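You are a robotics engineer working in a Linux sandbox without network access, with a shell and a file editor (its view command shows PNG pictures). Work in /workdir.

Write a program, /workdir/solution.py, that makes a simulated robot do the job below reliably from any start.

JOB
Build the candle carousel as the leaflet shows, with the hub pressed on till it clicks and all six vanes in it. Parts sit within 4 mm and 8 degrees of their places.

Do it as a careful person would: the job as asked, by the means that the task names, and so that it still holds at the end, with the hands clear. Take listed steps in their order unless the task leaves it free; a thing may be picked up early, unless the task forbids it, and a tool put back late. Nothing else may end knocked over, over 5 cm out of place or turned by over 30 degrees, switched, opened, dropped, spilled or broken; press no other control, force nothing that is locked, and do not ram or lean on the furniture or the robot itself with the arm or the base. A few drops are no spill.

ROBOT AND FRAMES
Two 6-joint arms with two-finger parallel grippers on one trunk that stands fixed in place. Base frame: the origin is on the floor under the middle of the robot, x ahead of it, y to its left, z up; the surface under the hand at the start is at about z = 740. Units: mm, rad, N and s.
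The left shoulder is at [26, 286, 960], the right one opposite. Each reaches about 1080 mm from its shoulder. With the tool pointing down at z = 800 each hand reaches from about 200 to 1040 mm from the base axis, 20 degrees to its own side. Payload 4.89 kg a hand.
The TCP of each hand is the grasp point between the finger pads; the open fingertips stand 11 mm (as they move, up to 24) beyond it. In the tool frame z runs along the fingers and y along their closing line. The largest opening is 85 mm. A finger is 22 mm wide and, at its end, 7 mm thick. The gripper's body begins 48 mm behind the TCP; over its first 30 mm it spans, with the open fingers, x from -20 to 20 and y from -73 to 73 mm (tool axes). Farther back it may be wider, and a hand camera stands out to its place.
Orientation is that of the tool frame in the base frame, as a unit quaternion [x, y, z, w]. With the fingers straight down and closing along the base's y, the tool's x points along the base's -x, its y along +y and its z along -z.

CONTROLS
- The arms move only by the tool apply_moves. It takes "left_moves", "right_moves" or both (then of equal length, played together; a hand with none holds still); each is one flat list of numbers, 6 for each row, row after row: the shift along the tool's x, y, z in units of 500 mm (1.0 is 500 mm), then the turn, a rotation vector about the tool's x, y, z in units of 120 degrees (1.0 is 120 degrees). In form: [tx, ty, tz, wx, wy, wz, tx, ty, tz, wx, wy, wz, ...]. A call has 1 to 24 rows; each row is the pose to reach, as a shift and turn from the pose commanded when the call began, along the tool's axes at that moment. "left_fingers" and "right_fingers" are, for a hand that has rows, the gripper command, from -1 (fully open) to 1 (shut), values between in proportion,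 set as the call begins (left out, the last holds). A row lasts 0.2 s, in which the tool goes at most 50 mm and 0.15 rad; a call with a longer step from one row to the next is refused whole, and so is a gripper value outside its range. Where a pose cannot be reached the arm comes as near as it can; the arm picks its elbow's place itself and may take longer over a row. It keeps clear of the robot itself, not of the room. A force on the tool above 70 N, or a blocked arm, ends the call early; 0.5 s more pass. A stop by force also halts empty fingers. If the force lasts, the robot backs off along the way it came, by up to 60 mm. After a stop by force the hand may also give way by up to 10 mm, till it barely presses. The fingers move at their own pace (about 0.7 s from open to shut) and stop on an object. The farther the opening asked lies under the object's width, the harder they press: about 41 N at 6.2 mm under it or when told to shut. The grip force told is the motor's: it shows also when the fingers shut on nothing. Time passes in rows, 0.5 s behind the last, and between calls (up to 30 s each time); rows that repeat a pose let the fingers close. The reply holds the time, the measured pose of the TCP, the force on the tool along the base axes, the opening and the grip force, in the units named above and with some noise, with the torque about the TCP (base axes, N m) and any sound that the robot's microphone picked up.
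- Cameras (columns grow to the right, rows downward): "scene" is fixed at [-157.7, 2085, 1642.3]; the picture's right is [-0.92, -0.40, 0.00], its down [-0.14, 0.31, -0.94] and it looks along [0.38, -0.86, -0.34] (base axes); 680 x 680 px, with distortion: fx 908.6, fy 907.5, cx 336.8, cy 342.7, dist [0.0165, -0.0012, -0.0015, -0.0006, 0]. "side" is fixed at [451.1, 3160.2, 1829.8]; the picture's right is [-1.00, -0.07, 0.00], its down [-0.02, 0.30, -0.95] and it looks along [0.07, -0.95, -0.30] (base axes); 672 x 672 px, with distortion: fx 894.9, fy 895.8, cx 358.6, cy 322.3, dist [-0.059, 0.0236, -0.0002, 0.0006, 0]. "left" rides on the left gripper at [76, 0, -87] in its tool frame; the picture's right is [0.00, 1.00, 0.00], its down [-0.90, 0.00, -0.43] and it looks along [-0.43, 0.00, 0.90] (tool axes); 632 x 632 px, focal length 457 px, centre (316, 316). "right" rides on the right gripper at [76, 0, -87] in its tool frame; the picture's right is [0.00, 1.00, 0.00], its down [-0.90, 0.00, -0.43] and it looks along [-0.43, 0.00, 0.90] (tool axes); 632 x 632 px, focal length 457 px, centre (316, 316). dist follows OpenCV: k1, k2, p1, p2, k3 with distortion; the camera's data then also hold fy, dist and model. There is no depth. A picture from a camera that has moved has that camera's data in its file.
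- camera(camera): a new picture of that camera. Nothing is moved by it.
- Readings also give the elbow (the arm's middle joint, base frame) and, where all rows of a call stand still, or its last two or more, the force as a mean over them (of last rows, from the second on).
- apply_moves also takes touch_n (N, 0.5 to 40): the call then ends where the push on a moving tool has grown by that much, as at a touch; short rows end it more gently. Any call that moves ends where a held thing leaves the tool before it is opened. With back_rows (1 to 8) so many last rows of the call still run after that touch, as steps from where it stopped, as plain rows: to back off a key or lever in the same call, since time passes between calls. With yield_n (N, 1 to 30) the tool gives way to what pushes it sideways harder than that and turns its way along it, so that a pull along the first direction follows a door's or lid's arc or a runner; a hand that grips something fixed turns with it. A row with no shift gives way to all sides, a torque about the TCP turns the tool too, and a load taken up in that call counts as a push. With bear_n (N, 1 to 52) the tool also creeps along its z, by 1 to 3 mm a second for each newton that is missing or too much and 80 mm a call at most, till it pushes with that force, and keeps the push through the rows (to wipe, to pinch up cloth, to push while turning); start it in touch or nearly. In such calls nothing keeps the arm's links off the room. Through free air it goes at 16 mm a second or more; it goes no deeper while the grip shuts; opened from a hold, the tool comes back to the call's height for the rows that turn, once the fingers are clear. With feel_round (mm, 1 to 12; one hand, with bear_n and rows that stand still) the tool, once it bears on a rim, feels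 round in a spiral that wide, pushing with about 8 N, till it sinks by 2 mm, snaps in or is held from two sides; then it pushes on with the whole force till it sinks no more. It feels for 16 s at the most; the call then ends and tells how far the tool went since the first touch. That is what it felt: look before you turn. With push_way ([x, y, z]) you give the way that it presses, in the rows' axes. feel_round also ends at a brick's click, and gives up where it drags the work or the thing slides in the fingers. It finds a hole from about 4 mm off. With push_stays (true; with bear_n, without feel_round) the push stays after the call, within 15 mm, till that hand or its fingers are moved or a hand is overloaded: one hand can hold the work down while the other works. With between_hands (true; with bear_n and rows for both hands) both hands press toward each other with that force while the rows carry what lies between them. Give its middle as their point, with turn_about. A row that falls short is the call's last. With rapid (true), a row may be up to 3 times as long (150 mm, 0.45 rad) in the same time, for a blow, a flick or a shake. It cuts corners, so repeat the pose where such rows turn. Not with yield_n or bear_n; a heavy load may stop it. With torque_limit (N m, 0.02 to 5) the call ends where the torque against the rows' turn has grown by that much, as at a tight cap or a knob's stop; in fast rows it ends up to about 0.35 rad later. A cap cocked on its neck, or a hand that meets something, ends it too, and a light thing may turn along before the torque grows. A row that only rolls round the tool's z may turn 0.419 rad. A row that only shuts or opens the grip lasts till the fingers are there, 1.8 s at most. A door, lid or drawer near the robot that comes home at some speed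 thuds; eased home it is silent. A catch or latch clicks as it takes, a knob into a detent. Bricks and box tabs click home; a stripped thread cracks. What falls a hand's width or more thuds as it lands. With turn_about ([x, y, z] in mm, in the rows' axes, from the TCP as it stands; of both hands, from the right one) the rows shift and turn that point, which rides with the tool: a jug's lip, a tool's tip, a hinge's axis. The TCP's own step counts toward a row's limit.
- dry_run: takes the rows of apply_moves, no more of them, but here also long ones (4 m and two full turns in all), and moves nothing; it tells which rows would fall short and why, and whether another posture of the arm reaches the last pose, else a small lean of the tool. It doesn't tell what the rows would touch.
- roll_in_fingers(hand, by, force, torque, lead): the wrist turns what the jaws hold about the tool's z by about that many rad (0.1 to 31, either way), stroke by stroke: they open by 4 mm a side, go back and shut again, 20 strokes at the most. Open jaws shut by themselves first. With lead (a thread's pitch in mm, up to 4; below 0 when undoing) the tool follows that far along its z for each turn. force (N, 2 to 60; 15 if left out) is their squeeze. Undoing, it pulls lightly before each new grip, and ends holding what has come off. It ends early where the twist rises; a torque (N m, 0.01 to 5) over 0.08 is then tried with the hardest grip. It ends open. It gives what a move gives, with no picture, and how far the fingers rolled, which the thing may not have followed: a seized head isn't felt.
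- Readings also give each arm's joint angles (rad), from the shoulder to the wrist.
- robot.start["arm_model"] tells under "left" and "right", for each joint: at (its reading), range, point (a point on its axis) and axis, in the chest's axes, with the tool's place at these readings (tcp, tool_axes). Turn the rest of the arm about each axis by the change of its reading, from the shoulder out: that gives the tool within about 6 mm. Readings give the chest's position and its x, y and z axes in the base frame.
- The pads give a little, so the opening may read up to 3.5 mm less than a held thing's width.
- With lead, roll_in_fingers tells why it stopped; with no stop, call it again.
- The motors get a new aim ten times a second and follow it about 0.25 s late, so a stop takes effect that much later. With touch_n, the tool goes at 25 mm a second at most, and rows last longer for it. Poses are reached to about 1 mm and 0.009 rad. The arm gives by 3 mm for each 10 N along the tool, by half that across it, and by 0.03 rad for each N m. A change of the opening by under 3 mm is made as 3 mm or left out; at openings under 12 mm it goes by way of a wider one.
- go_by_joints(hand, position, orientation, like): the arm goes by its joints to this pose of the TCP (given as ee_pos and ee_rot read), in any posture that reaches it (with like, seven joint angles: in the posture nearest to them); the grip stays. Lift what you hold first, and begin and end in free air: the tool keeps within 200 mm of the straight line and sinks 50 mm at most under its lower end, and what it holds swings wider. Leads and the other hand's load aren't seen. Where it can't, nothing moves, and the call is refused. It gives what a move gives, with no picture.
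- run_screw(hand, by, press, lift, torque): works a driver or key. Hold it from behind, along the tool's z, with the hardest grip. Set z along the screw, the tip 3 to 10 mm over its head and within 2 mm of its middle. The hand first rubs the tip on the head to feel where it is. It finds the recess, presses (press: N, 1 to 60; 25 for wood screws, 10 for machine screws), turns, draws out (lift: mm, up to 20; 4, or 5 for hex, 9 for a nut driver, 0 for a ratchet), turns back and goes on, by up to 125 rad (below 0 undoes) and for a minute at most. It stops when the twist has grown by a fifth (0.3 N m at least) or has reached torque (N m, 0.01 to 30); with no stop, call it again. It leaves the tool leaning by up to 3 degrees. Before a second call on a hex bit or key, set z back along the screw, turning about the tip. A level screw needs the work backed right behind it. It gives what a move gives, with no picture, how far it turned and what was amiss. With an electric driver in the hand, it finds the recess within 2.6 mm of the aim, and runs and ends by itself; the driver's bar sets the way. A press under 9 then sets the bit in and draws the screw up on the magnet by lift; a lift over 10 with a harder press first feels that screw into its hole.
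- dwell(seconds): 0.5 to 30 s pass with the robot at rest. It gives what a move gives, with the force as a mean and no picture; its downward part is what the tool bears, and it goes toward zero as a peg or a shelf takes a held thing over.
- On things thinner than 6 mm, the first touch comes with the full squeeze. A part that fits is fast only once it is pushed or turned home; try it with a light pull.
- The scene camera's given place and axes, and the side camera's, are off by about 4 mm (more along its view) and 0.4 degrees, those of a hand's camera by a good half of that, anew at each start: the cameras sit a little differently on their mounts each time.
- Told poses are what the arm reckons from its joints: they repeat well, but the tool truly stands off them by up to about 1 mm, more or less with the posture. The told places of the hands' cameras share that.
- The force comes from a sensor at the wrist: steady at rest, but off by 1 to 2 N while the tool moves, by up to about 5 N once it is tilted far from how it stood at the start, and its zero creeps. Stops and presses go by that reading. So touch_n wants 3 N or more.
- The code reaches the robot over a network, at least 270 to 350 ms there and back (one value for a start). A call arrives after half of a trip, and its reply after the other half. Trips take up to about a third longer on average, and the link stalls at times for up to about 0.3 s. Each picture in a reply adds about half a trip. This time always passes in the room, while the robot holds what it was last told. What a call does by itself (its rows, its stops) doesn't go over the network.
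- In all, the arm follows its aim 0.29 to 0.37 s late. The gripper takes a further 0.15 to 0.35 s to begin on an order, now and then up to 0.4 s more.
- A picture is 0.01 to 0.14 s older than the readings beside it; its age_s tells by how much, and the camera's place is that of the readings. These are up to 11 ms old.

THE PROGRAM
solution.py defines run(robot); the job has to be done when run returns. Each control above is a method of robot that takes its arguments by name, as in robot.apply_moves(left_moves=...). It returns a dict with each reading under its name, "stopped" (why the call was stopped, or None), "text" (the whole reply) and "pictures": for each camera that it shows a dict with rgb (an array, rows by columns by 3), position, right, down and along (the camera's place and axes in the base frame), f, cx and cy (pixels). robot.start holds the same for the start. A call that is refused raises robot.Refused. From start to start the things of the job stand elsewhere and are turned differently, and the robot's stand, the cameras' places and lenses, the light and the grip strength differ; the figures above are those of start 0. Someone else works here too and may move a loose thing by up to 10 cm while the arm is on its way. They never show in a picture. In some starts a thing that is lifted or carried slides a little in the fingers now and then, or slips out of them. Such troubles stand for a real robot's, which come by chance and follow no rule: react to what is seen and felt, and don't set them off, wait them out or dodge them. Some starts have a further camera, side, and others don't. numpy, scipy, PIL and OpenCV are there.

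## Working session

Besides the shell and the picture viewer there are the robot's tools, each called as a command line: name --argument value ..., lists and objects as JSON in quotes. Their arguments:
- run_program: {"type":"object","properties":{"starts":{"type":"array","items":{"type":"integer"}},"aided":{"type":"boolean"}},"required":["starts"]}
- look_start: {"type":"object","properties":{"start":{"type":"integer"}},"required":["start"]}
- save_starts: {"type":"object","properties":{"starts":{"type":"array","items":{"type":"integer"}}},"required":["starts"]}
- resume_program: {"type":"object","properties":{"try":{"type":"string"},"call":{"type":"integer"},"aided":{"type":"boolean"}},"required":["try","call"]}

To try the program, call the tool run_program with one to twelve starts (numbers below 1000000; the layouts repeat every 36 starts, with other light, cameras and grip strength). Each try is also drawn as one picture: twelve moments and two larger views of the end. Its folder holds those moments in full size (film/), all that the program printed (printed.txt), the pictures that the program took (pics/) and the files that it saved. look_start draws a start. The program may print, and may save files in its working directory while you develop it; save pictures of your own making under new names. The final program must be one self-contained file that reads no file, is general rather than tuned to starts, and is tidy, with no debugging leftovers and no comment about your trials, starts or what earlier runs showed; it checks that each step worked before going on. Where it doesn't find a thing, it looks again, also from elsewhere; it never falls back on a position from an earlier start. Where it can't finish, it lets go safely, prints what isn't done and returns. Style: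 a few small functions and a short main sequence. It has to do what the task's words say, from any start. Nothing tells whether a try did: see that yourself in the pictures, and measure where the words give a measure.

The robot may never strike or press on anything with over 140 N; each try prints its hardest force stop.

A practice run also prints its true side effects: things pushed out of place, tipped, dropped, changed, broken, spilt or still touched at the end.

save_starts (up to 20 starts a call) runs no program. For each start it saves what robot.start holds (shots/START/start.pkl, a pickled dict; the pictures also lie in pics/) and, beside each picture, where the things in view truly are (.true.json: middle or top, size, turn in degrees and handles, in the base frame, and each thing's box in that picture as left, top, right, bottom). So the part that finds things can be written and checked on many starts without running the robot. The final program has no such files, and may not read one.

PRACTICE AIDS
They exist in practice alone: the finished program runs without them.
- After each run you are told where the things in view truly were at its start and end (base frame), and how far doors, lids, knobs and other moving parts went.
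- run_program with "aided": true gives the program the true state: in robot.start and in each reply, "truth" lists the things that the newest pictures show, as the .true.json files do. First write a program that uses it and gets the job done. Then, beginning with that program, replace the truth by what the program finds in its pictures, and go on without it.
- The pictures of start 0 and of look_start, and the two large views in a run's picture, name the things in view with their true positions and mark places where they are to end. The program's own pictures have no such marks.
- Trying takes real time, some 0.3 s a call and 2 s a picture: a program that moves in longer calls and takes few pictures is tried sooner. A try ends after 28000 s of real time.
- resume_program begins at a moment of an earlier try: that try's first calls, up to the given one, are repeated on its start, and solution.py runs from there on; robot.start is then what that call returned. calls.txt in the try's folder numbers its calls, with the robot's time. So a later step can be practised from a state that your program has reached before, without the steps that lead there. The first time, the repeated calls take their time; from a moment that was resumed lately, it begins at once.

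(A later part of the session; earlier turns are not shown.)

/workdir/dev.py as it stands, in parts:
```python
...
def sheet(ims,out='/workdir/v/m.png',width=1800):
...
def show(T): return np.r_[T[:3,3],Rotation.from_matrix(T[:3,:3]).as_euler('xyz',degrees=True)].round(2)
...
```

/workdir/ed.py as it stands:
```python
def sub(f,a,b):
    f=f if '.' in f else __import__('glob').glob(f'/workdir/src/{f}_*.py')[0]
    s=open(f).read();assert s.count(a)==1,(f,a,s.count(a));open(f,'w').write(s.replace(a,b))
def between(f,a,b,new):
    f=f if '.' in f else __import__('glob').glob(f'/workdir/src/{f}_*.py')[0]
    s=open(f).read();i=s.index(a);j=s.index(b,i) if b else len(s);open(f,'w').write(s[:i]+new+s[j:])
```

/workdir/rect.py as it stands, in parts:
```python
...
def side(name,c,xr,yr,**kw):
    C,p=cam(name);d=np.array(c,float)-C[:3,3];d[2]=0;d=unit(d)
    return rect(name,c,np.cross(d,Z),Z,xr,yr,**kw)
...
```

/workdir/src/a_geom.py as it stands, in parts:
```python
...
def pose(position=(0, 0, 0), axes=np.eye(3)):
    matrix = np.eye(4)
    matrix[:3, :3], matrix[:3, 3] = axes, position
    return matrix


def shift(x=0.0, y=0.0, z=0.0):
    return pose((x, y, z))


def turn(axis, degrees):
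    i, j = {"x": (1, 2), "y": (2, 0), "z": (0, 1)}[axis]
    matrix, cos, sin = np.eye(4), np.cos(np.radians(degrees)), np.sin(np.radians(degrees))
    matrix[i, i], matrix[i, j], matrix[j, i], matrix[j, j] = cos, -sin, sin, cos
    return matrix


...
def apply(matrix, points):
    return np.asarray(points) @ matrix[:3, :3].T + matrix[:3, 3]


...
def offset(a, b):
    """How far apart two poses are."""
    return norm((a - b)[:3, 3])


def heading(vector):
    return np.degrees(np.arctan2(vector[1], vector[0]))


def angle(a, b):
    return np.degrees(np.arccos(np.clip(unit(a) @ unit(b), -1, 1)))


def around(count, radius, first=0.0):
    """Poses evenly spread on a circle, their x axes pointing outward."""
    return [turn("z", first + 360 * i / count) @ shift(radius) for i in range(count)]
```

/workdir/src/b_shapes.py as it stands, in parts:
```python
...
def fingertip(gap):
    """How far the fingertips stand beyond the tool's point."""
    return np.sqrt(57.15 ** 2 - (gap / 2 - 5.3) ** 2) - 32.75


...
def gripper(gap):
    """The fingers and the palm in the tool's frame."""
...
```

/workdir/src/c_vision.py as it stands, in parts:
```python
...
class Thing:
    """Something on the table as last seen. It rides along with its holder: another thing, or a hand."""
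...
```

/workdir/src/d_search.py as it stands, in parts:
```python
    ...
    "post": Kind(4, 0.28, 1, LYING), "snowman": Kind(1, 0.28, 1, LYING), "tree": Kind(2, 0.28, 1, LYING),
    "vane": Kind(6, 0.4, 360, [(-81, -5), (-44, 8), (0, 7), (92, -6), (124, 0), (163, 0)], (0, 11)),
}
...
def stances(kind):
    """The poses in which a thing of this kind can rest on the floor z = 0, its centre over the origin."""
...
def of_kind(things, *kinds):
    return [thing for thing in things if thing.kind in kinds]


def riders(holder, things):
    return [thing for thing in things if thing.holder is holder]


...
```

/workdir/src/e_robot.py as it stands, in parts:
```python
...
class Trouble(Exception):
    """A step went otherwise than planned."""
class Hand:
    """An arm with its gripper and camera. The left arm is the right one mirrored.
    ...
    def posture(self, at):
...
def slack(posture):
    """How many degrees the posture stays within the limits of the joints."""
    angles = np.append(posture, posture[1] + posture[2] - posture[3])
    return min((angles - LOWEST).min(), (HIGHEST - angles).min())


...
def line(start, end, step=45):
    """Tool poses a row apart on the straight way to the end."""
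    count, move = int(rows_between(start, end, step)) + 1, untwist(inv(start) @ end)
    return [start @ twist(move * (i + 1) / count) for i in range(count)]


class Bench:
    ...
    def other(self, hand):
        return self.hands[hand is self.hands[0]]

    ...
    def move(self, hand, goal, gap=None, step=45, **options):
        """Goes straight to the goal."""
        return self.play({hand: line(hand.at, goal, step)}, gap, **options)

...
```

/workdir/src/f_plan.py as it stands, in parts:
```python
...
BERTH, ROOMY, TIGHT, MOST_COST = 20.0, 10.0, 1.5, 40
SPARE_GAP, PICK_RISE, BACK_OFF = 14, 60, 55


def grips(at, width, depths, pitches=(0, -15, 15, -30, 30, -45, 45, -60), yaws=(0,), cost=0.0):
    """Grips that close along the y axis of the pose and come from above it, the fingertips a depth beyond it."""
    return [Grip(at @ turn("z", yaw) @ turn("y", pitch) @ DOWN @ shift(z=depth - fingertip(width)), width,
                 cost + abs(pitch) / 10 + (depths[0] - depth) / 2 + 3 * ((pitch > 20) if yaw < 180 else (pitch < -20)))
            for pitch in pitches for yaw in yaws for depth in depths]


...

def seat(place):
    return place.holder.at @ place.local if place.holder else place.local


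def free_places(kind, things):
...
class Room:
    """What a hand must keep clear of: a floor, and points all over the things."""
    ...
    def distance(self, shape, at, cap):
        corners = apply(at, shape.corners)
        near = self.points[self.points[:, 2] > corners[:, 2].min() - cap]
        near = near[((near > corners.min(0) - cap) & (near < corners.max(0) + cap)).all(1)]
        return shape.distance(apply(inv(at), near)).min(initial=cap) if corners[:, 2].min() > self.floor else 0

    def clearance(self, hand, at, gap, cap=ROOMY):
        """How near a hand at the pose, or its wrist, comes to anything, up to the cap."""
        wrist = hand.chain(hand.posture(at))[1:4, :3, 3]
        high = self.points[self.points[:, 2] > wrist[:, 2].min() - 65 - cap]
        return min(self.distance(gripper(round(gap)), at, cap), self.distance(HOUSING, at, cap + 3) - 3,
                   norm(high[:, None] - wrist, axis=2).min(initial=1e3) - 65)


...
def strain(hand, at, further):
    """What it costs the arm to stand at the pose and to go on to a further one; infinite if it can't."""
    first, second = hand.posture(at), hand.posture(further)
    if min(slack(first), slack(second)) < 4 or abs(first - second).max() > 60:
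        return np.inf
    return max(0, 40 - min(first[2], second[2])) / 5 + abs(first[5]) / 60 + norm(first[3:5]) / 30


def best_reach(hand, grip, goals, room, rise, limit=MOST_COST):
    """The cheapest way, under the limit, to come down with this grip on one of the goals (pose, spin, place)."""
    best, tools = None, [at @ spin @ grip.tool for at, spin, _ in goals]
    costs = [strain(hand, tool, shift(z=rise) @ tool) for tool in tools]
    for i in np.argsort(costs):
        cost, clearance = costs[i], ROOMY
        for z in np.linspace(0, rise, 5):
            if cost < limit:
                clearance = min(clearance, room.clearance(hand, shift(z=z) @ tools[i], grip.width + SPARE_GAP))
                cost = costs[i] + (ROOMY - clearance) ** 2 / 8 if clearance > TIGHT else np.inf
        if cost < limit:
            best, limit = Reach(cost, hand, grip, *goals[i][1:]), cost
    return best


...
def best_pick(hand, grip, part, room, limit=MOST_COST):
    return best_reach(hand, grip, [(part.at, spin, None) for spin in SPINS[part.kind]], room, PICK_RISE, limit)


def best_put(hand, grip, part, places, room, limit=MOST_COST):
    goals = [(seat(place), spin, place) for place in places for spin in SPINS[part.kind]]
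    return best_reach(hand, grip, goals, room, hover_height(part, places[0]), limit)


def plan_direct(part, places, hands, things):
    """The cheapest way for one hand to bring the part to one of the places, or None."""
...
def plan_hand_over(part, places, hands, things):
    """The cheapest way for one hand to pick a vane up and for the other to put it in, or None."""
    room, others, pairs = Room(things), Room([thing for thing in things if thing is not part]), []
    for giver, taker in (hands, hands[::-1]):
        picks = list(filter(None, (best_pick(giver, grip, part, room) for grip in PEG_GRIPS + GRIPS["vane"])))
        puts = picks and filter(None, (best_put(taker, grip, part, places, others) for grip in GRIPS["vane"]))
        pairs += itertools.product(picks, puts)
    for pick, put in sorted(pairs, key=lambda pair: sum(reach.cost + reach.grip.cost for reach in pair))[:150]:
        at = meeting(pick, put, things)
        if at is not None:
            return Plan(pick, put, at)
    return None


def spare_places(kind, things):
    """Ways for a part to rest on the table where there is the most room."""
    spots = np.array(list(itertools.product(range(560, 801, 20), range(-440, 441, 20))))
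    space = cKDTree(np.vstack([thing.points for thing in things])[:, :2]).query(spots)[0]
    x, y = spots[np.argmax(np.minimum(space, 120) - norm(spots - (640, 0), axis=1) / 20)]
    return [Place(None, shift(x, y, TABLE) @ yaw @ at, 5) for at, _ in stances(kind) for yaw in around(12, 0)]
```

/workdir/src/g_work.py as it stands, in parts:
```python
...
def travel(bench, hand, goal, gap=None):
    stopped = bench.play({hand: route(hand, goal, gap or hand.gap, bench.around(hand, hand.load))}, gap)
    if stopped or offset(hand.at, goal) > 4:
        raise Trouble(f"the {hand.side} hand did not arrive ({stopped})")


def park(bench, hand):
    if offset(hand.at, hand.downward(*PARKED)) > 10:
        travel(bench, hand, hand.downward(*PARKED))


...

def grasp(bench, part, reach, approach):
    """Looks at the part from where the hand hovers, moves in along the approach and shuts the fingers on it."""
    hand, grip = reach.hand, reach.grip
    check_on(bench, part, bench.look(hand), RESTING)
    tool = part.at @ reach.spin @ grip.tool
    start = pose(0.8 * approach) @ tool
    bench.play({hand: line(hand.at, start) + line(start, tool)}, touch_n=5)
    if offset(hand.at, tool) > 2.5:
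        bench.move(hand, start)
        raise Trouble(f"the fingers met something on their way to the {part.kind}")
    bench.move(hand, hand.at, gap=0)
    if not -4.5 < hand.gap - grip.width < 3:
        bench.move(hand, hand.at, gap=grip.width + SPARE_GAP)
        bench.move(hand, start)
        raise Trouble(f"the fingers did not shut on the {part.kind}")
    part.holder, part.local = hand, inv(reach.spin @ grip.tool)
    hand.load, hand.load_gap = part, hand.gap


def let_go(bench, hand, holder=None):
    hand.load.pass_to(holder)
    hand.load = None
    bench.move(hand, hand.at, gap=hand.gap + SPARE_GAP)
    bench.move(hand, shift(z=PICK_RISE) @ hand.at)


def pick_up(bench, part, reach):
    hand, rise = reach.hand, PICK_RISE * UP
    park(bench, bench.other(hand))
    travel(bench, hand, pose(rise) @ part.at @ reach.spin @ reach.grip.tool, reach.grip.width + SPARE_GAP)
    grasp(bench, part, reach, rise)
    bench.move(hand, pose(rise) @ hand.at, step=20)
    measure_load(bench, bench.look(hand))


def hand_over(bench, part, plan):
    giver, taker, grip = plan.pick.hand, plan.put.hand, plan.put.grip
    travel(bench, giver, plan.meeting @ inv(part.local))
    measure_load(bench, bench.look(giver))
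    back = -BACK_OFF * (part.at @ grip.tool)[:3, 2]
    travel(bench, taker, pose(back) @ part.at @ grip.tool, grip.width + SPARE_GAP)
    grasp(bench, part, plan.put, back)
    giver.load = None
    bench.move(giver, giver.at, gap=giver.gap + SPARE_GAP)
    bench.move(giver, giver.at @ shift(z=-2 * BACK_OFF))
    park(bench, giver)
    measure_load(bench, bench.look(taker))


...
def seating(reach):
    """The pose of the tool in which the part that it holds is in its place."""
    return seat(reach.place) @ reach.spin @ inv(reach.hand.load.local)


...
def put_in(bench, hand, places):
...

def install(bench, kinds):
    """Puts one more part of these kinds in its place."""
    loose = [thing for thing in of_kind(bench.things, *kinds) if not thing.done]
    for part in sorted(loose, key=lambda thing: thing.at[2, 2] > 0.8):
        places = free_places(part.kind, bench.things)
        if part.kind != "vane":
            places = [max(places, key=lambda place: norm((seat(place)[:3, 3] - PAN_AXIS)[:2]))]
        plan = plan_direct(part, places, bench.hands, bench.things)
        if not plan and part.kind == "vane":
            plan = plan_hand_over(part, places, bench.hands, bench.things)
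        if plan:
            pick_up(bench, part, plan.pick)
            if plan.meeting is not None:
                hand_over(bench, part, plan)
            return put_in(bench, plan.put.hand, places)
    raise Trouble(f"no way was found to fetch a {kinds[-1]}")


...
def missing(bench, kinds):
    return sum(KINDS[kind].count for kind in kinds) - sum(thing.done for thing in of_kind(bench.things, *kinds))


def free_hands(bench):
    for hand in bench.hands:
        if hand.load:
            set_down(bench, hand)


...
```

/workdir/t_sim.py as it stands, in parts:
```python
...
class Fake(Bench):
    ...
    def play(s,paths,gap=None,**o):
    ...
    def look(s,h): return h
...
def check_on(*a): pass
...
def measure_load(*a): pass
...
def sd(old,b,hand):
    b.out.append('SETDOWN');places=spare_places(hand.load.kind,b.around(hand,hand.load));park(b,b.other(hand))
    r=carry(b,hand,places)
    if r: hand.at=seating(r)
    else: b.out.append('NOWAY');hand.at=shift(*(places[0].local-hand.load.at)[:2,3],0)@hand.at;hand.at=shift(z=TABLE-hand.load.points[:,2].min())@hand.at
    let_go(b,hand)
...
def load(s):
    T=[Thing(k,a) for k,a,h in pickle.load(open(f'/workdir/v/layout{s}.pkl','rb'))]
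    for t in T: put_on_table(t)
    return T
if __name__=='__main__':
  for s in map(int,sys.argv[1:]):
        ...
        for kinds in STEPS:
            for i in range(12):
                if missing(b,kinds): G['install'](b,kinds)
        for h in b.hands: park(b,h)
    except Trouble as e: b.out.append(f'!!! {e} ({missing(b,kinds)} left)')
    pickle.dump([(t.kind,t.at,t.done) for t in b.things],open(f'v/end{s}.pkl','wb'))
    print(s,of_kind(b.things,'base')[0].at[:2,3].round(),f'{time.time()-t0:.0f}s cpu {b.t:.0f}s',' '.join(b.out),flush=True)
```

```bash
cd /workdir && python3 - <<'EOF'
from ed import *
sub('f','def spare_places(','''def plan_next(parts, hands, things):
    """One of the parts and a plan for it, or None. Fallen parts go first, and far places are filled first."""
    for part in sorted(parts, key=lambda thing: thing.at[2, 2] > 0.8):
        places = free_places(part.kind, things)
        if part.kind != "vane":
            places = [max(places, key=lambda place: norm((seat(place)[:3, 3] - PAN_AXIS)[:2]))]
        plan = plan_direct(part, places, hands, things)
        if not plan and part.kind == "vane":
            plan = plan_hand_over(part, places, hands, things)
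        if plan:
            return part, places, plan
    return None


@contextlib.contextmanager
def turned(hub, degrees):
    before, hub.at = hub.at, hub.at @ turn("z", degrees)
    yield
    hub.at = before


def plan_turn(vanes, hands, things):
    """A vane in the hub, a grip on it and a turn that brings a free socket nearer to where a vane can go in."""
    hub, = of_kind(things, "hub")
    for way, steps in ((way, steps) for steps in range(1, 7) for way in (HUB_STEP, -HUB_STEP)):
        with turned(hub, way * steps):
            if not plan_next(vanes, hands, things):
                continue
        found, room, further = [], Room(things), hub.at @ turn("z", way) @ inv(hub.at)
        with turned(hub, way):
            later = Room(things)
        for vane, hand, grip in itertools.product(riders(hub, things), hands, GRIPS["vane"]):
            tool = vane.at @ grip.tool
            start = strain(hand, tool, further @ tool) < np.inf and best_pick(hand, grip, vane, room)
            end = start and best_pick(hand, grip, Thing("vane", further @ vane.at), later)
            if end:
                found.append((grip.cost + start.cost + end.cost, vane, start, way))
        if found:
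            return min(found, key=lambda each: each[0])[1:]
    return None


def spare_places(''')
sub('f','SPARE_GAP, PICK_RISE, BACK_OFF = 14, 60, 55','SPARE_GAP, PICK_RISE, BACK_OFF, HUB_STEP = 14, 60, 55, 30')
between('g','def grasp(','def let_go','''def move_in(bench, part, reach, approach):
    """Looks at the part from where the hand hovers and moves the open fingers around it, along the approach."""
    hand = reach.hand
    check_on(bench, part, bench.look(hand), RESTING)
    tool = part.at @ reach.spin @ reach.grip.tool
    start = pose(0.8 * approach) @ tool
    bench.play({hand: line(hand.at, start) + line(start, tool)}, touch_n=5)
    if offset(hand.at, tool) > 3:
        bench.move(hand, start)
        raise Trouble(f"the fingers met something on their way to the {part.kind}")


def grasp(bench, part, reach, approach):
    hand, grip = reach.hand, reach.grip
    move_in(bench, part, reach, approach)
    bench.move(hand, hand.at, gap=0)
    if not -4.5 < hand.gap - grip.width < 3:
        bench.move(hand, hand.at, gap=grip.width + SPARE_GAP)
        bench.move(hand, pose(approach) @ hand.at)
        raise Trouble(f"the fingers did not shut on the {part.kind}")
    part.holder, part.local = hand, inv(reach.spin @ grip.tool)
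    hand.load, hand.load_gap = part, hand.gap


''')
between('g','def pick_up(','def hand_over','''def hover_over(bench, part, reach):
    park(bench, bench.other(reach.hand))
    travel(bench, reach.hand, shift(z=PICK_RISE) @ part.at @ reach.spin @ reach.grip.tool, reach.grip.width + SPARE_GAP)


def pick_up(bench, part, reach):
    hover_over(bench, part, reach)
    grasp(bench, part, reach, PICK_RISE * UP)
    bench.move(reach.hand, shift(z=PICK_RISE) @ reach.hand.at, step=20)
    measure_load(bench, bench.look(reach.hand))


def turn_hub(bench, vane, reach, degrees):
    """Turns the hub with the fingers loosely astride one of its vanes."""
    hand, hub = reach.hand, vane.holder
    hover_over(bench, vane, reach)
    move_in(bench, vane, reach, PICK_RISE * UP)
    bench.move(hand, hand.at, gap=reach.grip.width + 3)
    astride = inv(hub.at) @ hand.at
    bench.play({hand: [hub.at @ turn("z", yaw) @ astride for yaw in np.linspace(0, degrees, 12)]}, touch_n=6)
    hub.at = hub.at @ turn("z", heading((inv(hub.at) @ hand.at @ inv(astride))[:, 0]))
    bench.move(hand, hand.at, gap=reach.grip.width + SPARE_GAP)
    bench.move(hand, shift(z=PICK_RISE) @ hand.at)
    view = bench.look(hand)
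    check_on(bench, hub, view, HOLDING["hub"], hub.at)
    check_on(bench, vane, view, RESTING)


''')
between('g','def install(','STEPS =','''def install(bench, kinds):
    """Puts one more part of these kinds in its place, or turns the hub toward where a vane can go in."""
    loose = [thing for thing in of_kind(bench.things, *kinds) if not thing.done]
    if found := plan_next(loose, bench.hands, bench.things):
        part, places, plan = found
        pick_up(bench, part, plan.pick)
        if plan.meeting is not None:
            hand_over(bench, part, plan)
        put_in(bench, plan.put.hand, places)
    elif "vane" in kinds and (found := plan_turn(loose, bench.hands, bench.things)):
        turn_hub(bench, *found)
    else:
        raise Trouble(f"no way was found to fetch a {kinds[-1]}")


''')
sub('t_sim.py',"def sd(","def th(old,b,v,r,d): b.out.append(f'TURN{d}{r.hand.side[0]}:{r.cost:.0f}');old(b,v,r,d)\nwrapf('turn_hub',th)\ndef sd(")
sub('t_sim.py',"range(12)","range(30)")
EOF
export OMP_NUM_THREADS=1 OPENBLAS_NUM_THREADS=1; (python3 t_sim.py 0 12 15 20 > v/simA.txt 2>&1 &) ; timeout 570 python3 t_sim.py 23 25 30 34 > v/simB.txt 2>&1; sleep 15; cat v/simA.txt v/simB.txt | sort -n | cut -c1-230
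cat > t_dbg.py <<'EOF'
from dev import *
T=[Thing(k,a) for k,a,d in pickle.load(open('v/end10.pkl','rb'))]
for t,(k,a,d) in zip(T,pickle.load(open('v/end10.pkl','rb'))): t.done=d
H=[Hand(n) for n in SIDES]
for t in T: print(t.kind,show(t.at)) if t.kind in('base','leaflet','rack','candle') else 0
c=of_kind(T,'candle')[0];P=free_places('candle',T);room=Room([t for t in T if t is not c])
for p in P:
  print(seat(p)[:3,3].round())
  for h in H:
    out=[]
    for g in GRIPS['candle']:
        r=best_put(h,g,c,[p],room);k=[best_pick(h,g,x,Room(T)) for x in of_kind(T,'candle')]
        out.append(f"{show(g.tool)[4]:.0f}:{r.cost if r else -1:.0f}/"+','.join(f'{x.cost:.0f}' if x else '-' for x in k))
    print('  ',h.side,' '.join(out))
EOF
python3 t_dbg.py
```

```text
0 [752.   7.] 24s cpu 601s H27:2> vaR-15:2 H27:2> vaL-15:2 H27:2> vaR-15:5 vaL0:4 vaL0:6 TURN30r:3 vaL0:6
12 [750.  -9.] 49s cpu 513s H27:2> vaR-15:1 H27:2> vaL-15:2 vaR0:2 vaL0:5 vaL0:5 !!! no way was found to fetch a vane (1 left)
15 [701.  24.] 38s cpu 605s H27:2> vaR-15:1 H27:1> vaR15:2 vaL0:3 vaL0:5 vaL0:5 TURN-30r:3 TIGHT(- 3 10) H27:4> TIGHT(vane 3 10) vaR45:5
20 [845.  -2.] 42s cpu 568s H27:1> vaR-15:1 H27:2> vaL-15:3 vaL-15:8 TURN30r:3 vaL0:10 vaL-15:11 !!! no way was found to fetch a vane (1 left)
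23 [801. -61.] 35s cpu 541s H27:2> vaR-15:1 vaR0:3 vaR0:3 vaR0:5 vaR-15:7 TURN30r:3 H27:2> vaR-15:4
25 [633. -84.] 39s cpu 521s H27:1> vaR15:1 H27:2> vaR-15:2 vaL0:4 vaL0:5 vaR0:5 !!! no way was found to fetch a vane (1 left)
30 [780. -66.] 63s cpu 459s H27:2> vaR-15:1 vaR0:2 vaL0:5 vaL0:4 !!! no way was found to fetch a vane (2 left)
34 [773. -61.] 68s cpu 454s vaR0:2 vaR0:2 vaL0:4 vaL-15:9 !!! no way was found to fetch a vane (2 left)
leaflet [1014.07  -50.88  744.      0.      0.      4.81]
base [885.58  29.14 740.     0.     0.    -0.98]
rack [ 882.15 -206.72  740.      0.      0.     -2.58]
candle [ 850.71 -287.73  746.69    0.07   -0.26   -2.63]
candle [ 853.01 -232.83  746.46   -0.     -0.08   -2.55]
candle [ 855.48 -177.79  746.31    0.08   -0.01   -2.59]
candle [ 857.88 -123.04  746.28   -0.2    -0.13   -2.62]
[966.  28. 770.]
   left 0:-1/-,-,-,- 15:-1/-,-,-,5 -15:-1/-,-,-,8 30:-1/-,-,4,2 -30:-1/-,-,8,5 45:-1/-,4,3,3 -45:-1/-,9,5,5 60:-1/-,-,6,3 45:-1/5,3,3,3 -45:-1/-,8,5,5 60:-1/-,-,3,3
   right 0:-1/2,-,-,2 15:-1/2,2,2,2 -15:-1/4,4,4,3 30:-1/2,2,2,2 -30:-1/4,5,5,4 45:-1/3,3,3,3 -45:-1/4,5,5,4 60:-1/3,-,6,3 45:-1/3,3,3,3 -45:-1/4,5,5,4 60:-1/3,4,4,3
[887. 109. 770.]
   left 0:2/-,-,-,- 15:1/-,-,-,5 -15:2/-,-,-,8 30:1/-,-,4,2 -30:3/-,-,8,5 45:2/-,4,3,3 -45:3/-,9,5,5 60:2/-,-,6,3 45:2/5,3,3,3 -45:3/-,8,5,5 60:2/-,-,3,3
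   right 0:-1/2,-,-,2 15:-1/2,2,2,2 -15:-1/4,4,4,3 30:3/2,2,2,2 -30:6/4,5,5,4 45:3/3,3,3,3 -45:5/4,5,5,4 60:3/3,-,6,3 45:2/3,3,3,3 -45:4/4,5,5,4 60:2/3,4,4,3
[806.  31. 770.]
   left 0:0/-,-,-,- 15:1/-,-,-,5 -15:3/-,-,-,8 30:1/-,-,4,2 -30:3/-,-,8,5 45:2/-,4,3,3 -45:4/-,9,5,5 60:2/-,-,6,3 45:2/5,3,3,3 -45:3/-,8,5,5 60:2/-,-,3,3
   right 0:1/2,-,-,2 15:1/2,2,2,2 -15:3/4,4,4,3 30:1/2,2,2,2 -30:3/4,5,5,4 45:2/3,3,3,3 -45:4/4,5,5,4 60:2/3,-,6,3 45:2/3,3,3,3 -45:3/4,5,5,4 60:2/3,4,4,3
[884. -51. 770.]
   left 0:-1/-,-,-,- 15:5/-,-,-,5 -15:7/-,-,-,8 30:2/-,-,4,2 -30:4/-,-,8,5 45:2/-,4,3,3 -45:4/-,9,5,5 60:2/-,-,6,3 45:2/5,3,3,3 -45:4/-,8,5,5 60:2/-,-,3,3
   right 0:-1/2,-,-,2 15:1/2,2,2,2 -15:2/4,4,4,3 30:1/2,2,2,2 -30:4/4,5,5,4 45:2/3,3,3,3 -45:5/4,5,5,4 60:2/3,-,6,3 45:2/3,3,3,3 -45:4/4,5,5,4 60:2/3,4,4,3
```

```bash
cd /workdir && cat > t_dbg.py <<'EOF'
from dev import *
def ld(s):
    D=pickle.load(open(f'v/end{s}.pkl','rb'));T=[Thing(k,a) for k,a,d in D]
    for t,(k,a,d) in zip(T,D): t.done=d
    return T
H=[Hand(n) for n in SIDES]
T=ld(10);c=of_kind(T,'candle')[0];p=free_places('candle',T)[0];O=[t for t in T if t is not c]
def worst(h,tool,gap,rise,O):
    return min((min(Room([t]).clearance(h,shift(z=z)@tool,gap) for z in np.linspace(0,rise,5)),t.kind) for t in O if norm(t.centre-tool[:3,3])<500)
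for h in H[:1]:
    for g in GRIPS['candle']:
        o=[]
        for i,s in enumerate(SPINS['candle']):
            tool=seat(p)@s@g.tool;st=strain(h,tool,shift(z=39)@tool)
            if st<99: w=worst(h,tool,28,39,O);o.append(f'{i*15}:{st:.0f}/{w[0]:.0f}{w[1][:2]}')
        print(h.side,show(g.tool)[[2,4]],' '.join(o))
for s in (12,20,25,30,34):
    T=ld(s);print(s,[(t.kind,show(t.at)[[0,1,5]].round()) for t in of_kind(T,'base','tray','leaflet')])
    for v in of_kind(T,'vane'):
        if not v.done:
            print('  ',show(v.at).round(),[(h.side[0],g.width,show(g.tool)[4:].round().tolist(),round(r.cost)) for h in H for g in GRIPS['vane']+PEG_GRIPS for r in [best_pick(h,g,v,Room(T))] if r][:8])
EOF
python3 t_dbg.py | cut -c1-330
```

```text
left [58.37  0.  ] 
left [58.02 15.  ] 
left [ 58.02 -15.  ] 
left [56.98 30.  ] 0:2/-29tu 15:4/-22tu 300:4/-5tu 315:2/-11tu 330:1/-7tu 345:1/-22tu
left [ 56.98 -30.  ] 120:5/-5tu 135:4/-11tu 150:4/-7tu 180:5/-29tu 195:6/-22tu
left [55.34 45.  ] 0:2/-27tu 15:2/-20tu 30:5/-16tu 285:4/-8sn 300:2/-3sn 315:2/-17tu 330:2/-16tu 345:2/-20tu
left [ 55.34 -45.  ] 105:5/-8sn 120:4/-3sn 135:4/-17tu 195:4/-20tu 210:6/-16tu
left [53.19 60.  ] 0:2/-21tu 15:2/-20tu 30:5/-19tu 285:4/-12sn 300:3/-19sn 315:2/-15sn 330:2/-19tu 345:2/-20tu
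left [62.94 45.  ] 0:2/-20tu 15:2/-20tu 30:4/-19tu 285:4/-5sn 300:2/-6sn 315:2/-13tu 330:2/-19tu 345:2/-20tu
left [ 62.94 -45.  ] 105:5/-5sn 120:4/-6sn 135:4/-13tu 195:4/-20tu 210:6/-19tu
left [57.69 60.  ] 0:2/-20tu 15:2/-20tu 30:5/-19tu 285:3/-6sn 300:3/-19sn 315:2/-16sn 330:2/-19tu 345:2/-20tu
12 [('leaflet', array([988., -91.,   0.])), ('base', array([750.,  -9.,   0.])), ('tray', array([572., 254.,  -2.]))]
   [621.  49. 747. -80.  -5. 158.] [('l', 27, [4.0, 25.0], 2), ('l', 27, [4.0, 25.0], 2), ('r', 27, [4.0, 25.0], 3), ('r', 27, [4.0, 25.0], 3)]
20 [('leaflet', array([1007.,  -83.,   -1.])), ('base', array([845.,  -2.,  18.])), ('tray', array([634., 279.,   0.]))]
   [ 573.  279.  747.  -80.   -5. -106.] []
25 [('leaflet', array([888., -59.,  -6.])), ('base', array([633., -84.,  22.])), ('tray', array([481., 206.,   8.]))]
   [442.  96. 746. -82.  -5. -94.] []
30 [('leaflet', array([1023., -141.,    8.])), ('base', array([780., -66.,  -0.])), ('tray', array([648., 252.,  -5.]))]
   [584. 111. 751. -59.   3. -12.] []
   [ 648.  -65.  747.  -79.   -5. -101.] []
34 [('leaflet', array([979.,  34.,   6.])), ('base', array([773., -61.,   2.])), ('tray', array([585., 230.,   0.]))]
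   [ 536.  352.  747.  -80.   -5. -106.] []
   [608. -39. 747. -79.  -5.  93.] [('l', 27, [0.0, 180.0], 8), ('l', 27, [0.0, 180.0], 7), ('l', 27, [0.0, 180.0], 7), ('l', 27, [0.0, 0.0], 7), ('l', 27, [0.0, 0.0], 6), ('l', 27, [0.0, 0.0], 5), ('l', 27, [2.0, 10.0], 3), ('l', 27, [2.0, 10.0], 3)]
```

```bash
cd /workdir && cat > t_top.py <<'EOF'
from dev import *
import sys
COL=dict(zip(COLOURS,[(90,140,100),(30,120,40),(200,30,30),(220,180,120),(150,90,50),(200,170,40),(240,240,240),(20,20,20)]))
def top(T,c,half=150,z=1.9,extra=()):
    im=np.full((int(2*half*z),)*2+(3,),(120,150,125),np.uint8)
    S=[(apply(t.at,s.corners),t) for t in list(T)+list(extra) for s in t.shape.solids]
    for P,t in sorted(S,key=lambda x:x[0][:,2].max()):
        u=(np.c_[c[1]-P[:,1],c[0]-P[:,0]]*z+half*z).astype(np.int32);h=cv2.convexHull(u)
        if t.kind!='hand': cv2.fillConvexPoly(im,h,COL[COLOURS[np.bincount(t.shape.colours).argmax()]])
        cv2.polylines(im,[h],True,(0,0,255) if t.kind=='hand' else (0,0,0))
    return im
def ld(s):
    D=pickle.load(open(f'v/end{s}.pkl','rb'));T=[Thing(k,a) for k,a,d in D]
    for t,(k,a,d) in zip(T,D): t.done=d
    return T
if __name__=='__main__':
    ims=[]
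    for s in sys.argv[1:]:
        T=ld(s)
        for v in of_kind(T,'vane'):
            if not v.done: ims.append(top(T,v.centre,115));cv2.putText(ims[-1],s,(5,20),0,.7,(255,255,0),2)
    sheet(ims)
EOF
python3 t_top.py 12 20 25 30 34
```

```text
(no output)
```

View /workdir/v/m.png

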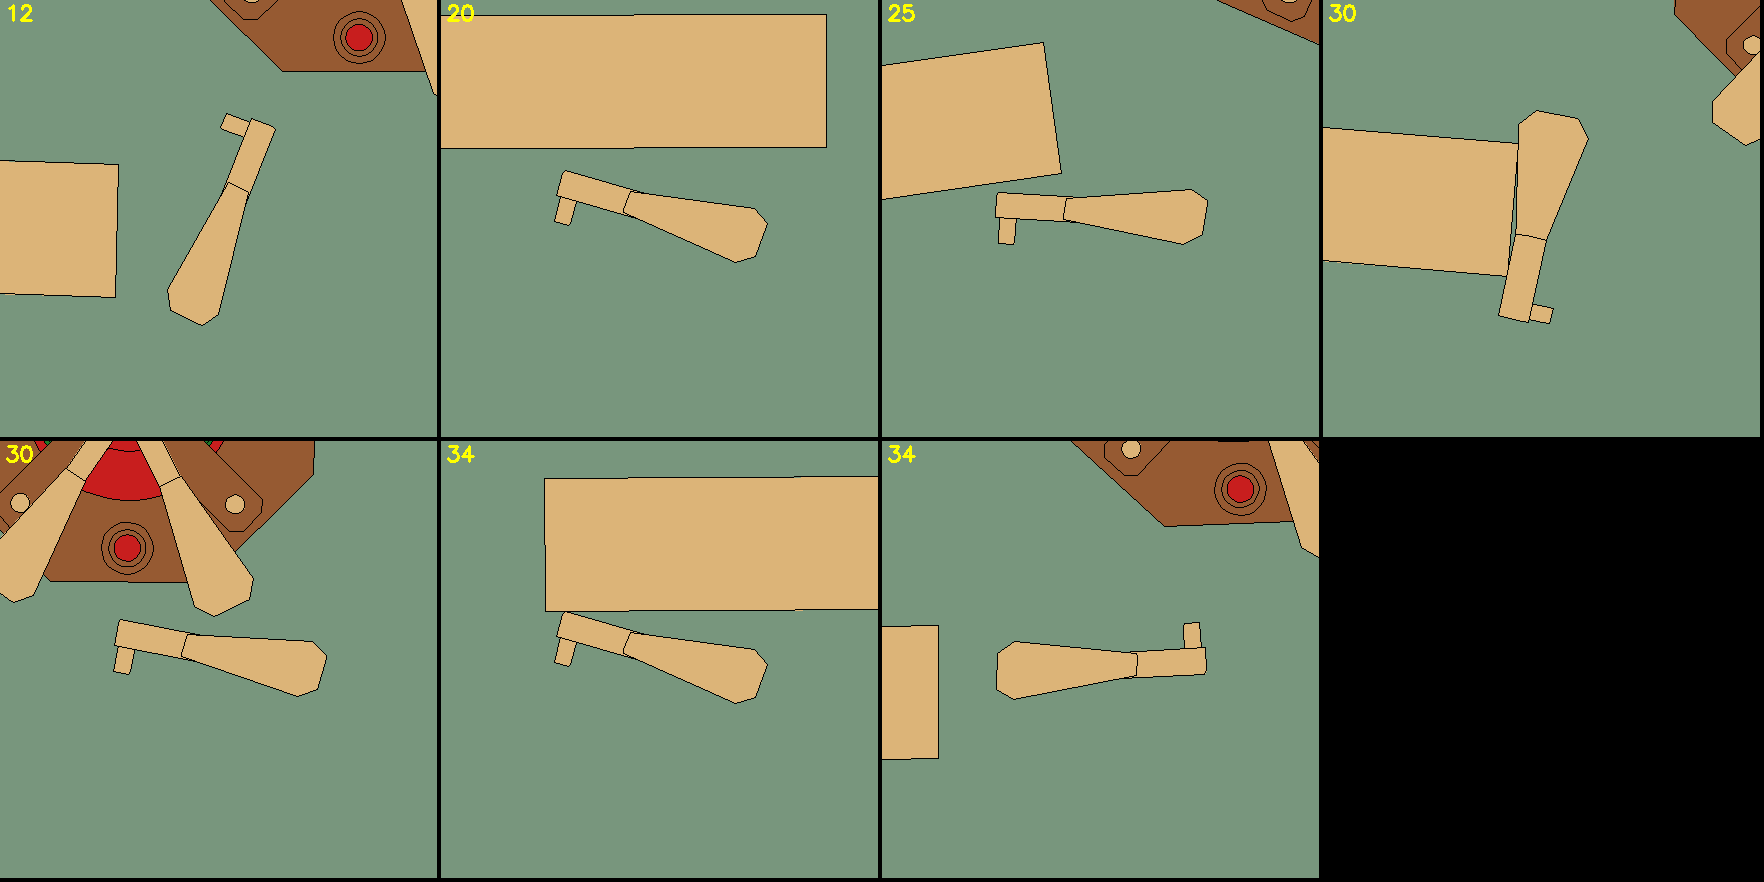

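```bash
cd /workdir && python3 - <<'EOF'
from ed import *
between('f','def grips(','SPINS =','''def grips(at, width, depths, pitches=(0, -15, 15, -22, 22, -30, 30, -45, 45, -60), yaws=(0,), cost=0.0):
    """Grips that close along the y axis of the pose and come from above it, the fingertips a depth beyond it."""
    return [Grip(at @ turn("z", yaw) @ turn("y", pitch) @ DOWN @ shift(z=depth - fingertip(width)), width,
                 cost + abs(pitch) / 10 + (depths[0] - depth) / 2 + 3 * ((pitch > 20) if yaw < 180 else (pitch < -20)))
            for pitch in pitches for yaw in yaws for depth in depths]


def peg_grips(roll):
    """Grips across the peg of a vane that is rolled over by about this angle."""
    cos = np.cos(np.radians(roll))
    at = turn("x", -roll) @ shift(0, np.sign(roll) * (14.5 + 6 * abs(cos)), -12 * cos) @ turn("z", 90)
    return grips(at, 8, [4, 2.5, 1], [0], (0, 180))


GRIPS = {
    "turntable": grips(shift(z=140), 12, [14]) + grips(shift(z=70), 12, [12], [-45, -60], cost=4),
    "snowman": grips(shift(z=50), 19, [9, 6]),
    "tree": grips(shift(z=33), 24, [7, 4]),
    "candle": grips(shift(z=48), 14, [14]) + grips(shift(z=45), 14, [-1], [-45, 45, -60], cost=8),
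    "post": grips(shift(z=121), 18, [13]) + grips(shift(z=72), 16, [12, 0], [-45, -60], cost=4),
    "yoke": grips(shift(32, 0, 6), 24, [4.5, 2, -1], [0, -15, 15, -30, 30], (0, 180)),
    "hub": grips(shift(z=9), 58, [7, 4, 1], [0, -15, 15, -30, 30], (0, 15, 30, 45)),
    "vane": grips(shift(17.5, 0, 6), 12, [4.5, 2, -1], [0, -15, 15, -30, 30, -45, 45], (0, 180)),
}
# Grips on fallen parts that only serve to hand them over or to move them into the open.
SIDE_GRIPS = {kind: grips(shift(z=z), width, [5, 2], [-60, -75, 75, 90, 105, -105, 120], cost=-6)
              for kind, z, width in (("snowman", 27, 26), ("tree", 10, 22), ("candle", 35, 14), ("post", 72, 16))}
SIDE_GRIPS["vane"] = sum(map(peg_grips, [*range(-126, -35, 15), *range(62, 138, 15)]), []) + [
    grip for roll in (-81, -90, 90)
    for grip in grips(shift(-7, 0, -1) @ turn("x", -roll), 27, [4, 2.5, 1], [0, -10, 10, -25, 25], (0, 180), 2)]
''')
sub('f','for grip in PEG_GRIPS + GRIPS["vane"])))','for grip in all_grips("vane"))))')
sub('f','def seat(place):','''def all_grips(kind):
    return GRIPS[kind] + SIDE_GRIPS.get(kind, [])


def seat(place):''')
sub('f','for z in np.linspace(0, rise, 5):','for z in np.r_[np.linspace(0, rise, 5), rise + np.arange(30, 160, 30)]:')
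between('f','def spare_places(',None,'''def plan_lift(parts, hands, things):
    """One of the parts and the cheapest way to pick it up at all, or None."""
    room = Room(things)
    found = [(part, reach) for part in parts for hand in hands for grip in all_grips(part.kind)
             if (reach := best_pick(hand, grip, part, room))]
    return min(found, key=lambda each: each[1].cost + each[1].grip.cost, default=None)


def spare_places(kind, things):
    """Ways for a part to rest, a little over the table, where there is the most room."""
    spots = np.array(list(itertools.product(range(560, 801, 20), range(-440, 441, 20))))
    space = cKDTree(np.vstack([thing.points for thing in things])[:, :2]).query(spots)[0]
    x, y = spots[np.argmax(np.minimum(space, 120) - norm(spots - (640, 0), axis=1) / 20)]
    return [Place(None, shift(x, y, TABLE + 10) @ yaw @ at, 5)
            for at, _ in list(stances(kind))[:2] for yaw in around(12, 0)]


''')
sub('d','[(-81, -5), (-44, 8), (0, 7), (92, -6), (124, 0), (163, 0)]','[(-81, -5), (92, -6), (-44, 8), (0, 7), (124, 0), (163, 0)]')
between('g','    elif "vane" in kinds and','STEPS =','''    elif "vane" in kinds and (found := plan_turn(loose, bench.hands, bench.things)):
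        turn_hub(bench, *found)
    elif found := plan_lift(loose, bench.hands, bench.things):
        pick_up(bench, *found)
        raise Trouble(f"the {found[0].kind} has to be moved into the open first")
    else:
        raise Trouble(f"no way was found to fetch a {kinds[-1]}")


''')
sub('t_sim.py',"if missing(b,kinds): G['install'](b,kinds)","""if missing(b,kinds):
                    try: G['install'](b,kinds)
                    except Trouble as e:
                        if 'open' not in str(e) or b.out.count('SETDOWN')>3: raise
                        free_hands(b)""")
sub('t_sim.py',"if r: hand.at=seating(r)","if r: hand.at=shift(z=-10)@seating(r)")
EOF
export OMP_NUM_THREADS=1 OPENBLAS_NUM_THREADS=1; (python3 t_sim.py 10 12 11 20 > v/simA.txt 2>&1 &) ; timeout 570 python3 t_sim.py 15 25 30 34 > v/simB.txt 2>&1; sleep 25; cat v/simA.txt v/simB.txt | sort -n | cut -c1-260
```

```text
10 [886.  29.] 79s cpu 161s SETDOWN SETDOWN SETDOWN SETDOWN !!! the candle has to be moved into the open first (4 left)
11 [704.  21.] 55s cpu 640s H27:2> vaR-15:1 H8:6> vaR0:1 H27:3> vaR-15:5 vaL0:4 vaL0:5 TURN30r:3 TURN30l:4 H27:3> vaR-15:4
12 [750.  -9.] 54s cpu 599s H8:6> vaR0:1 H8:6> vaR0:2 vaR0:2 vaL0:5 vaL0:5 SETDOWN H27:2> vaL-15:3
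15 [701.  24.] 43s cpu 618s H8:6> vaR0:1 H27:1> vaR-15:1 vaL0:4 vaL0:5 vaL0:5 TURN-30r:3 TIGHT(- 3 10) H27:4> TIGHT(vane 3 10) vaR45:5
25 [633. -84.] 27s cpu 578s H27:1> vaR15:1 H27:2> vaR-15:2 H8:6> vaR0:5 vaL0:4 vaL0:5 vaR0:6
30 [780. -66.] 72s cpu 593s H8:6> vaR0:1 H8:6> vaR0:2 vaR0:2 vaL-15:10 vaL0:4 SETDOWN H27:2> vaR-15:4
34 [773. -61.] 27s cpu 571s H8:6> vaR0:1 H8:6> vaR0:2 vaR0:2 vaR0:5 vaL-15:9 TURN30r:3 vaL0:7
```

```bash
cd /workdir && cat v/simA.txt | tail -1 | cut -c1-250; cat > t_dbg.py <<'EOF'
from t_top import *
H=[Hand(n) for n in SIDES]
T=ld(10);c=of_kind(T,'candle')[0];p=free_places('candle',T)[0];O=[t for t in T if t is not c and t.kind!='candle']
def worst(h,tool,gap,rise,O):
    r=[]
    for t in O:
        if norm(t.centre-tool[:3,3])<500:
            R=Room([t])
            for z in np.linspace(0,rise,5):
                a=shift(z=z)@tool
                r+=[(R.distance(gripper(gap),a,10),t.kind[:2]+'G'),(R.distance(HOUSING,a,13)-3,t.kind[:2]+'H')]
    return min(r)
h=H[0]
for zz,d in((48,14),(55,10)):
  for pit in (12,15,18,22,26,-15,-18,-22,-26):
    g,=grips(shift(z=zz),14,[d],[pit]);o=[]
    for yaw in range(0,360,5):
        tool=seat(p)@turn('z',yaw)@g.tool;s0,s1=(h.posture(shift(z=z)@tool)[2] for z in (0,39))
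        if s1>8 and slack(h.posture(tool))>0:
            w=worst(h,tool,24,39,O)
            if w[0]>-4: o.append(f'{yaw}:e{s0:.0f},{s1:.0f}/{w[0]:.0f}{w[1]}')
    print(zz,pit,' '.join(o))
EOF
python3 t_dbg.py | cut -c1-250
```

```text
11 [704.  21.] 55s cpu 640s H27:2> vaR-15:1 H8:6> vaR0:1 H27:3> vaR-15:5 vaL0:4 vaL0:5 TURN30r:3 TURN30l:4 H27:3> vaR-15:4
48 12 
48 15 
48 18 140:e15,10/3tuH 145:e17,12/2tuH 150:e18,14/-0tuH 155:e18,14/-0tuH
48 22 135:e25,22/-4tuG 140:e27,24/0tuG 145:e28,26/0tuH 150:e29,26/-1tuH
48 26 115:e20,17/-1tuG 145:e35,34/-1tuG 150:e36,34/-3tuH
48 -15 
48 -18 320:e15,10/3tuH 325:e17,12/2tuH 330:e18,14/-0tuH 335:e18,14/-0tuH 340:e18,14/-1tuH
48 -22 315:e25,22/-4tuG 320:e27,24/0tuG 325:e28,26/0tuH 330:e29,26/-1tuH
48 -26 295:e20,17/-1tuG 325:e35,34/-1tuG 330:e36,34/-3tuH
55 12 
55 15 
55 18 140:e15,9/4tuH 145:e17,12/2tuH 150:e18,13/1tuH 155:e19,14/-0tuH
55 22 140:e27,24/-1tuG 145:e28,26/1tuH 150:e29,26/-0tuH 155:e29,27/-3tuH
55 26 115:e21,17/-1tuG 145:e36,34/-2tuG 150:e36,35/-2tuH
55 -15 
55 -18 320:e15,9/4tuH 325:e17,12/2tuH 330:e18,13/1tuH 335:e19,14/-0tuH 340:e19,14/-0tuH 345:e18,13/-3tuH
55 -22 320:e27,24/-1tuG 325:e28,26/1tuH 330:e29,26/-0tuH 335:e29,27/-3tuH
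55 -26 295:e21,17/-1tuG 325:e36,34/-2tuG 330:e36,35/-2tuH
```

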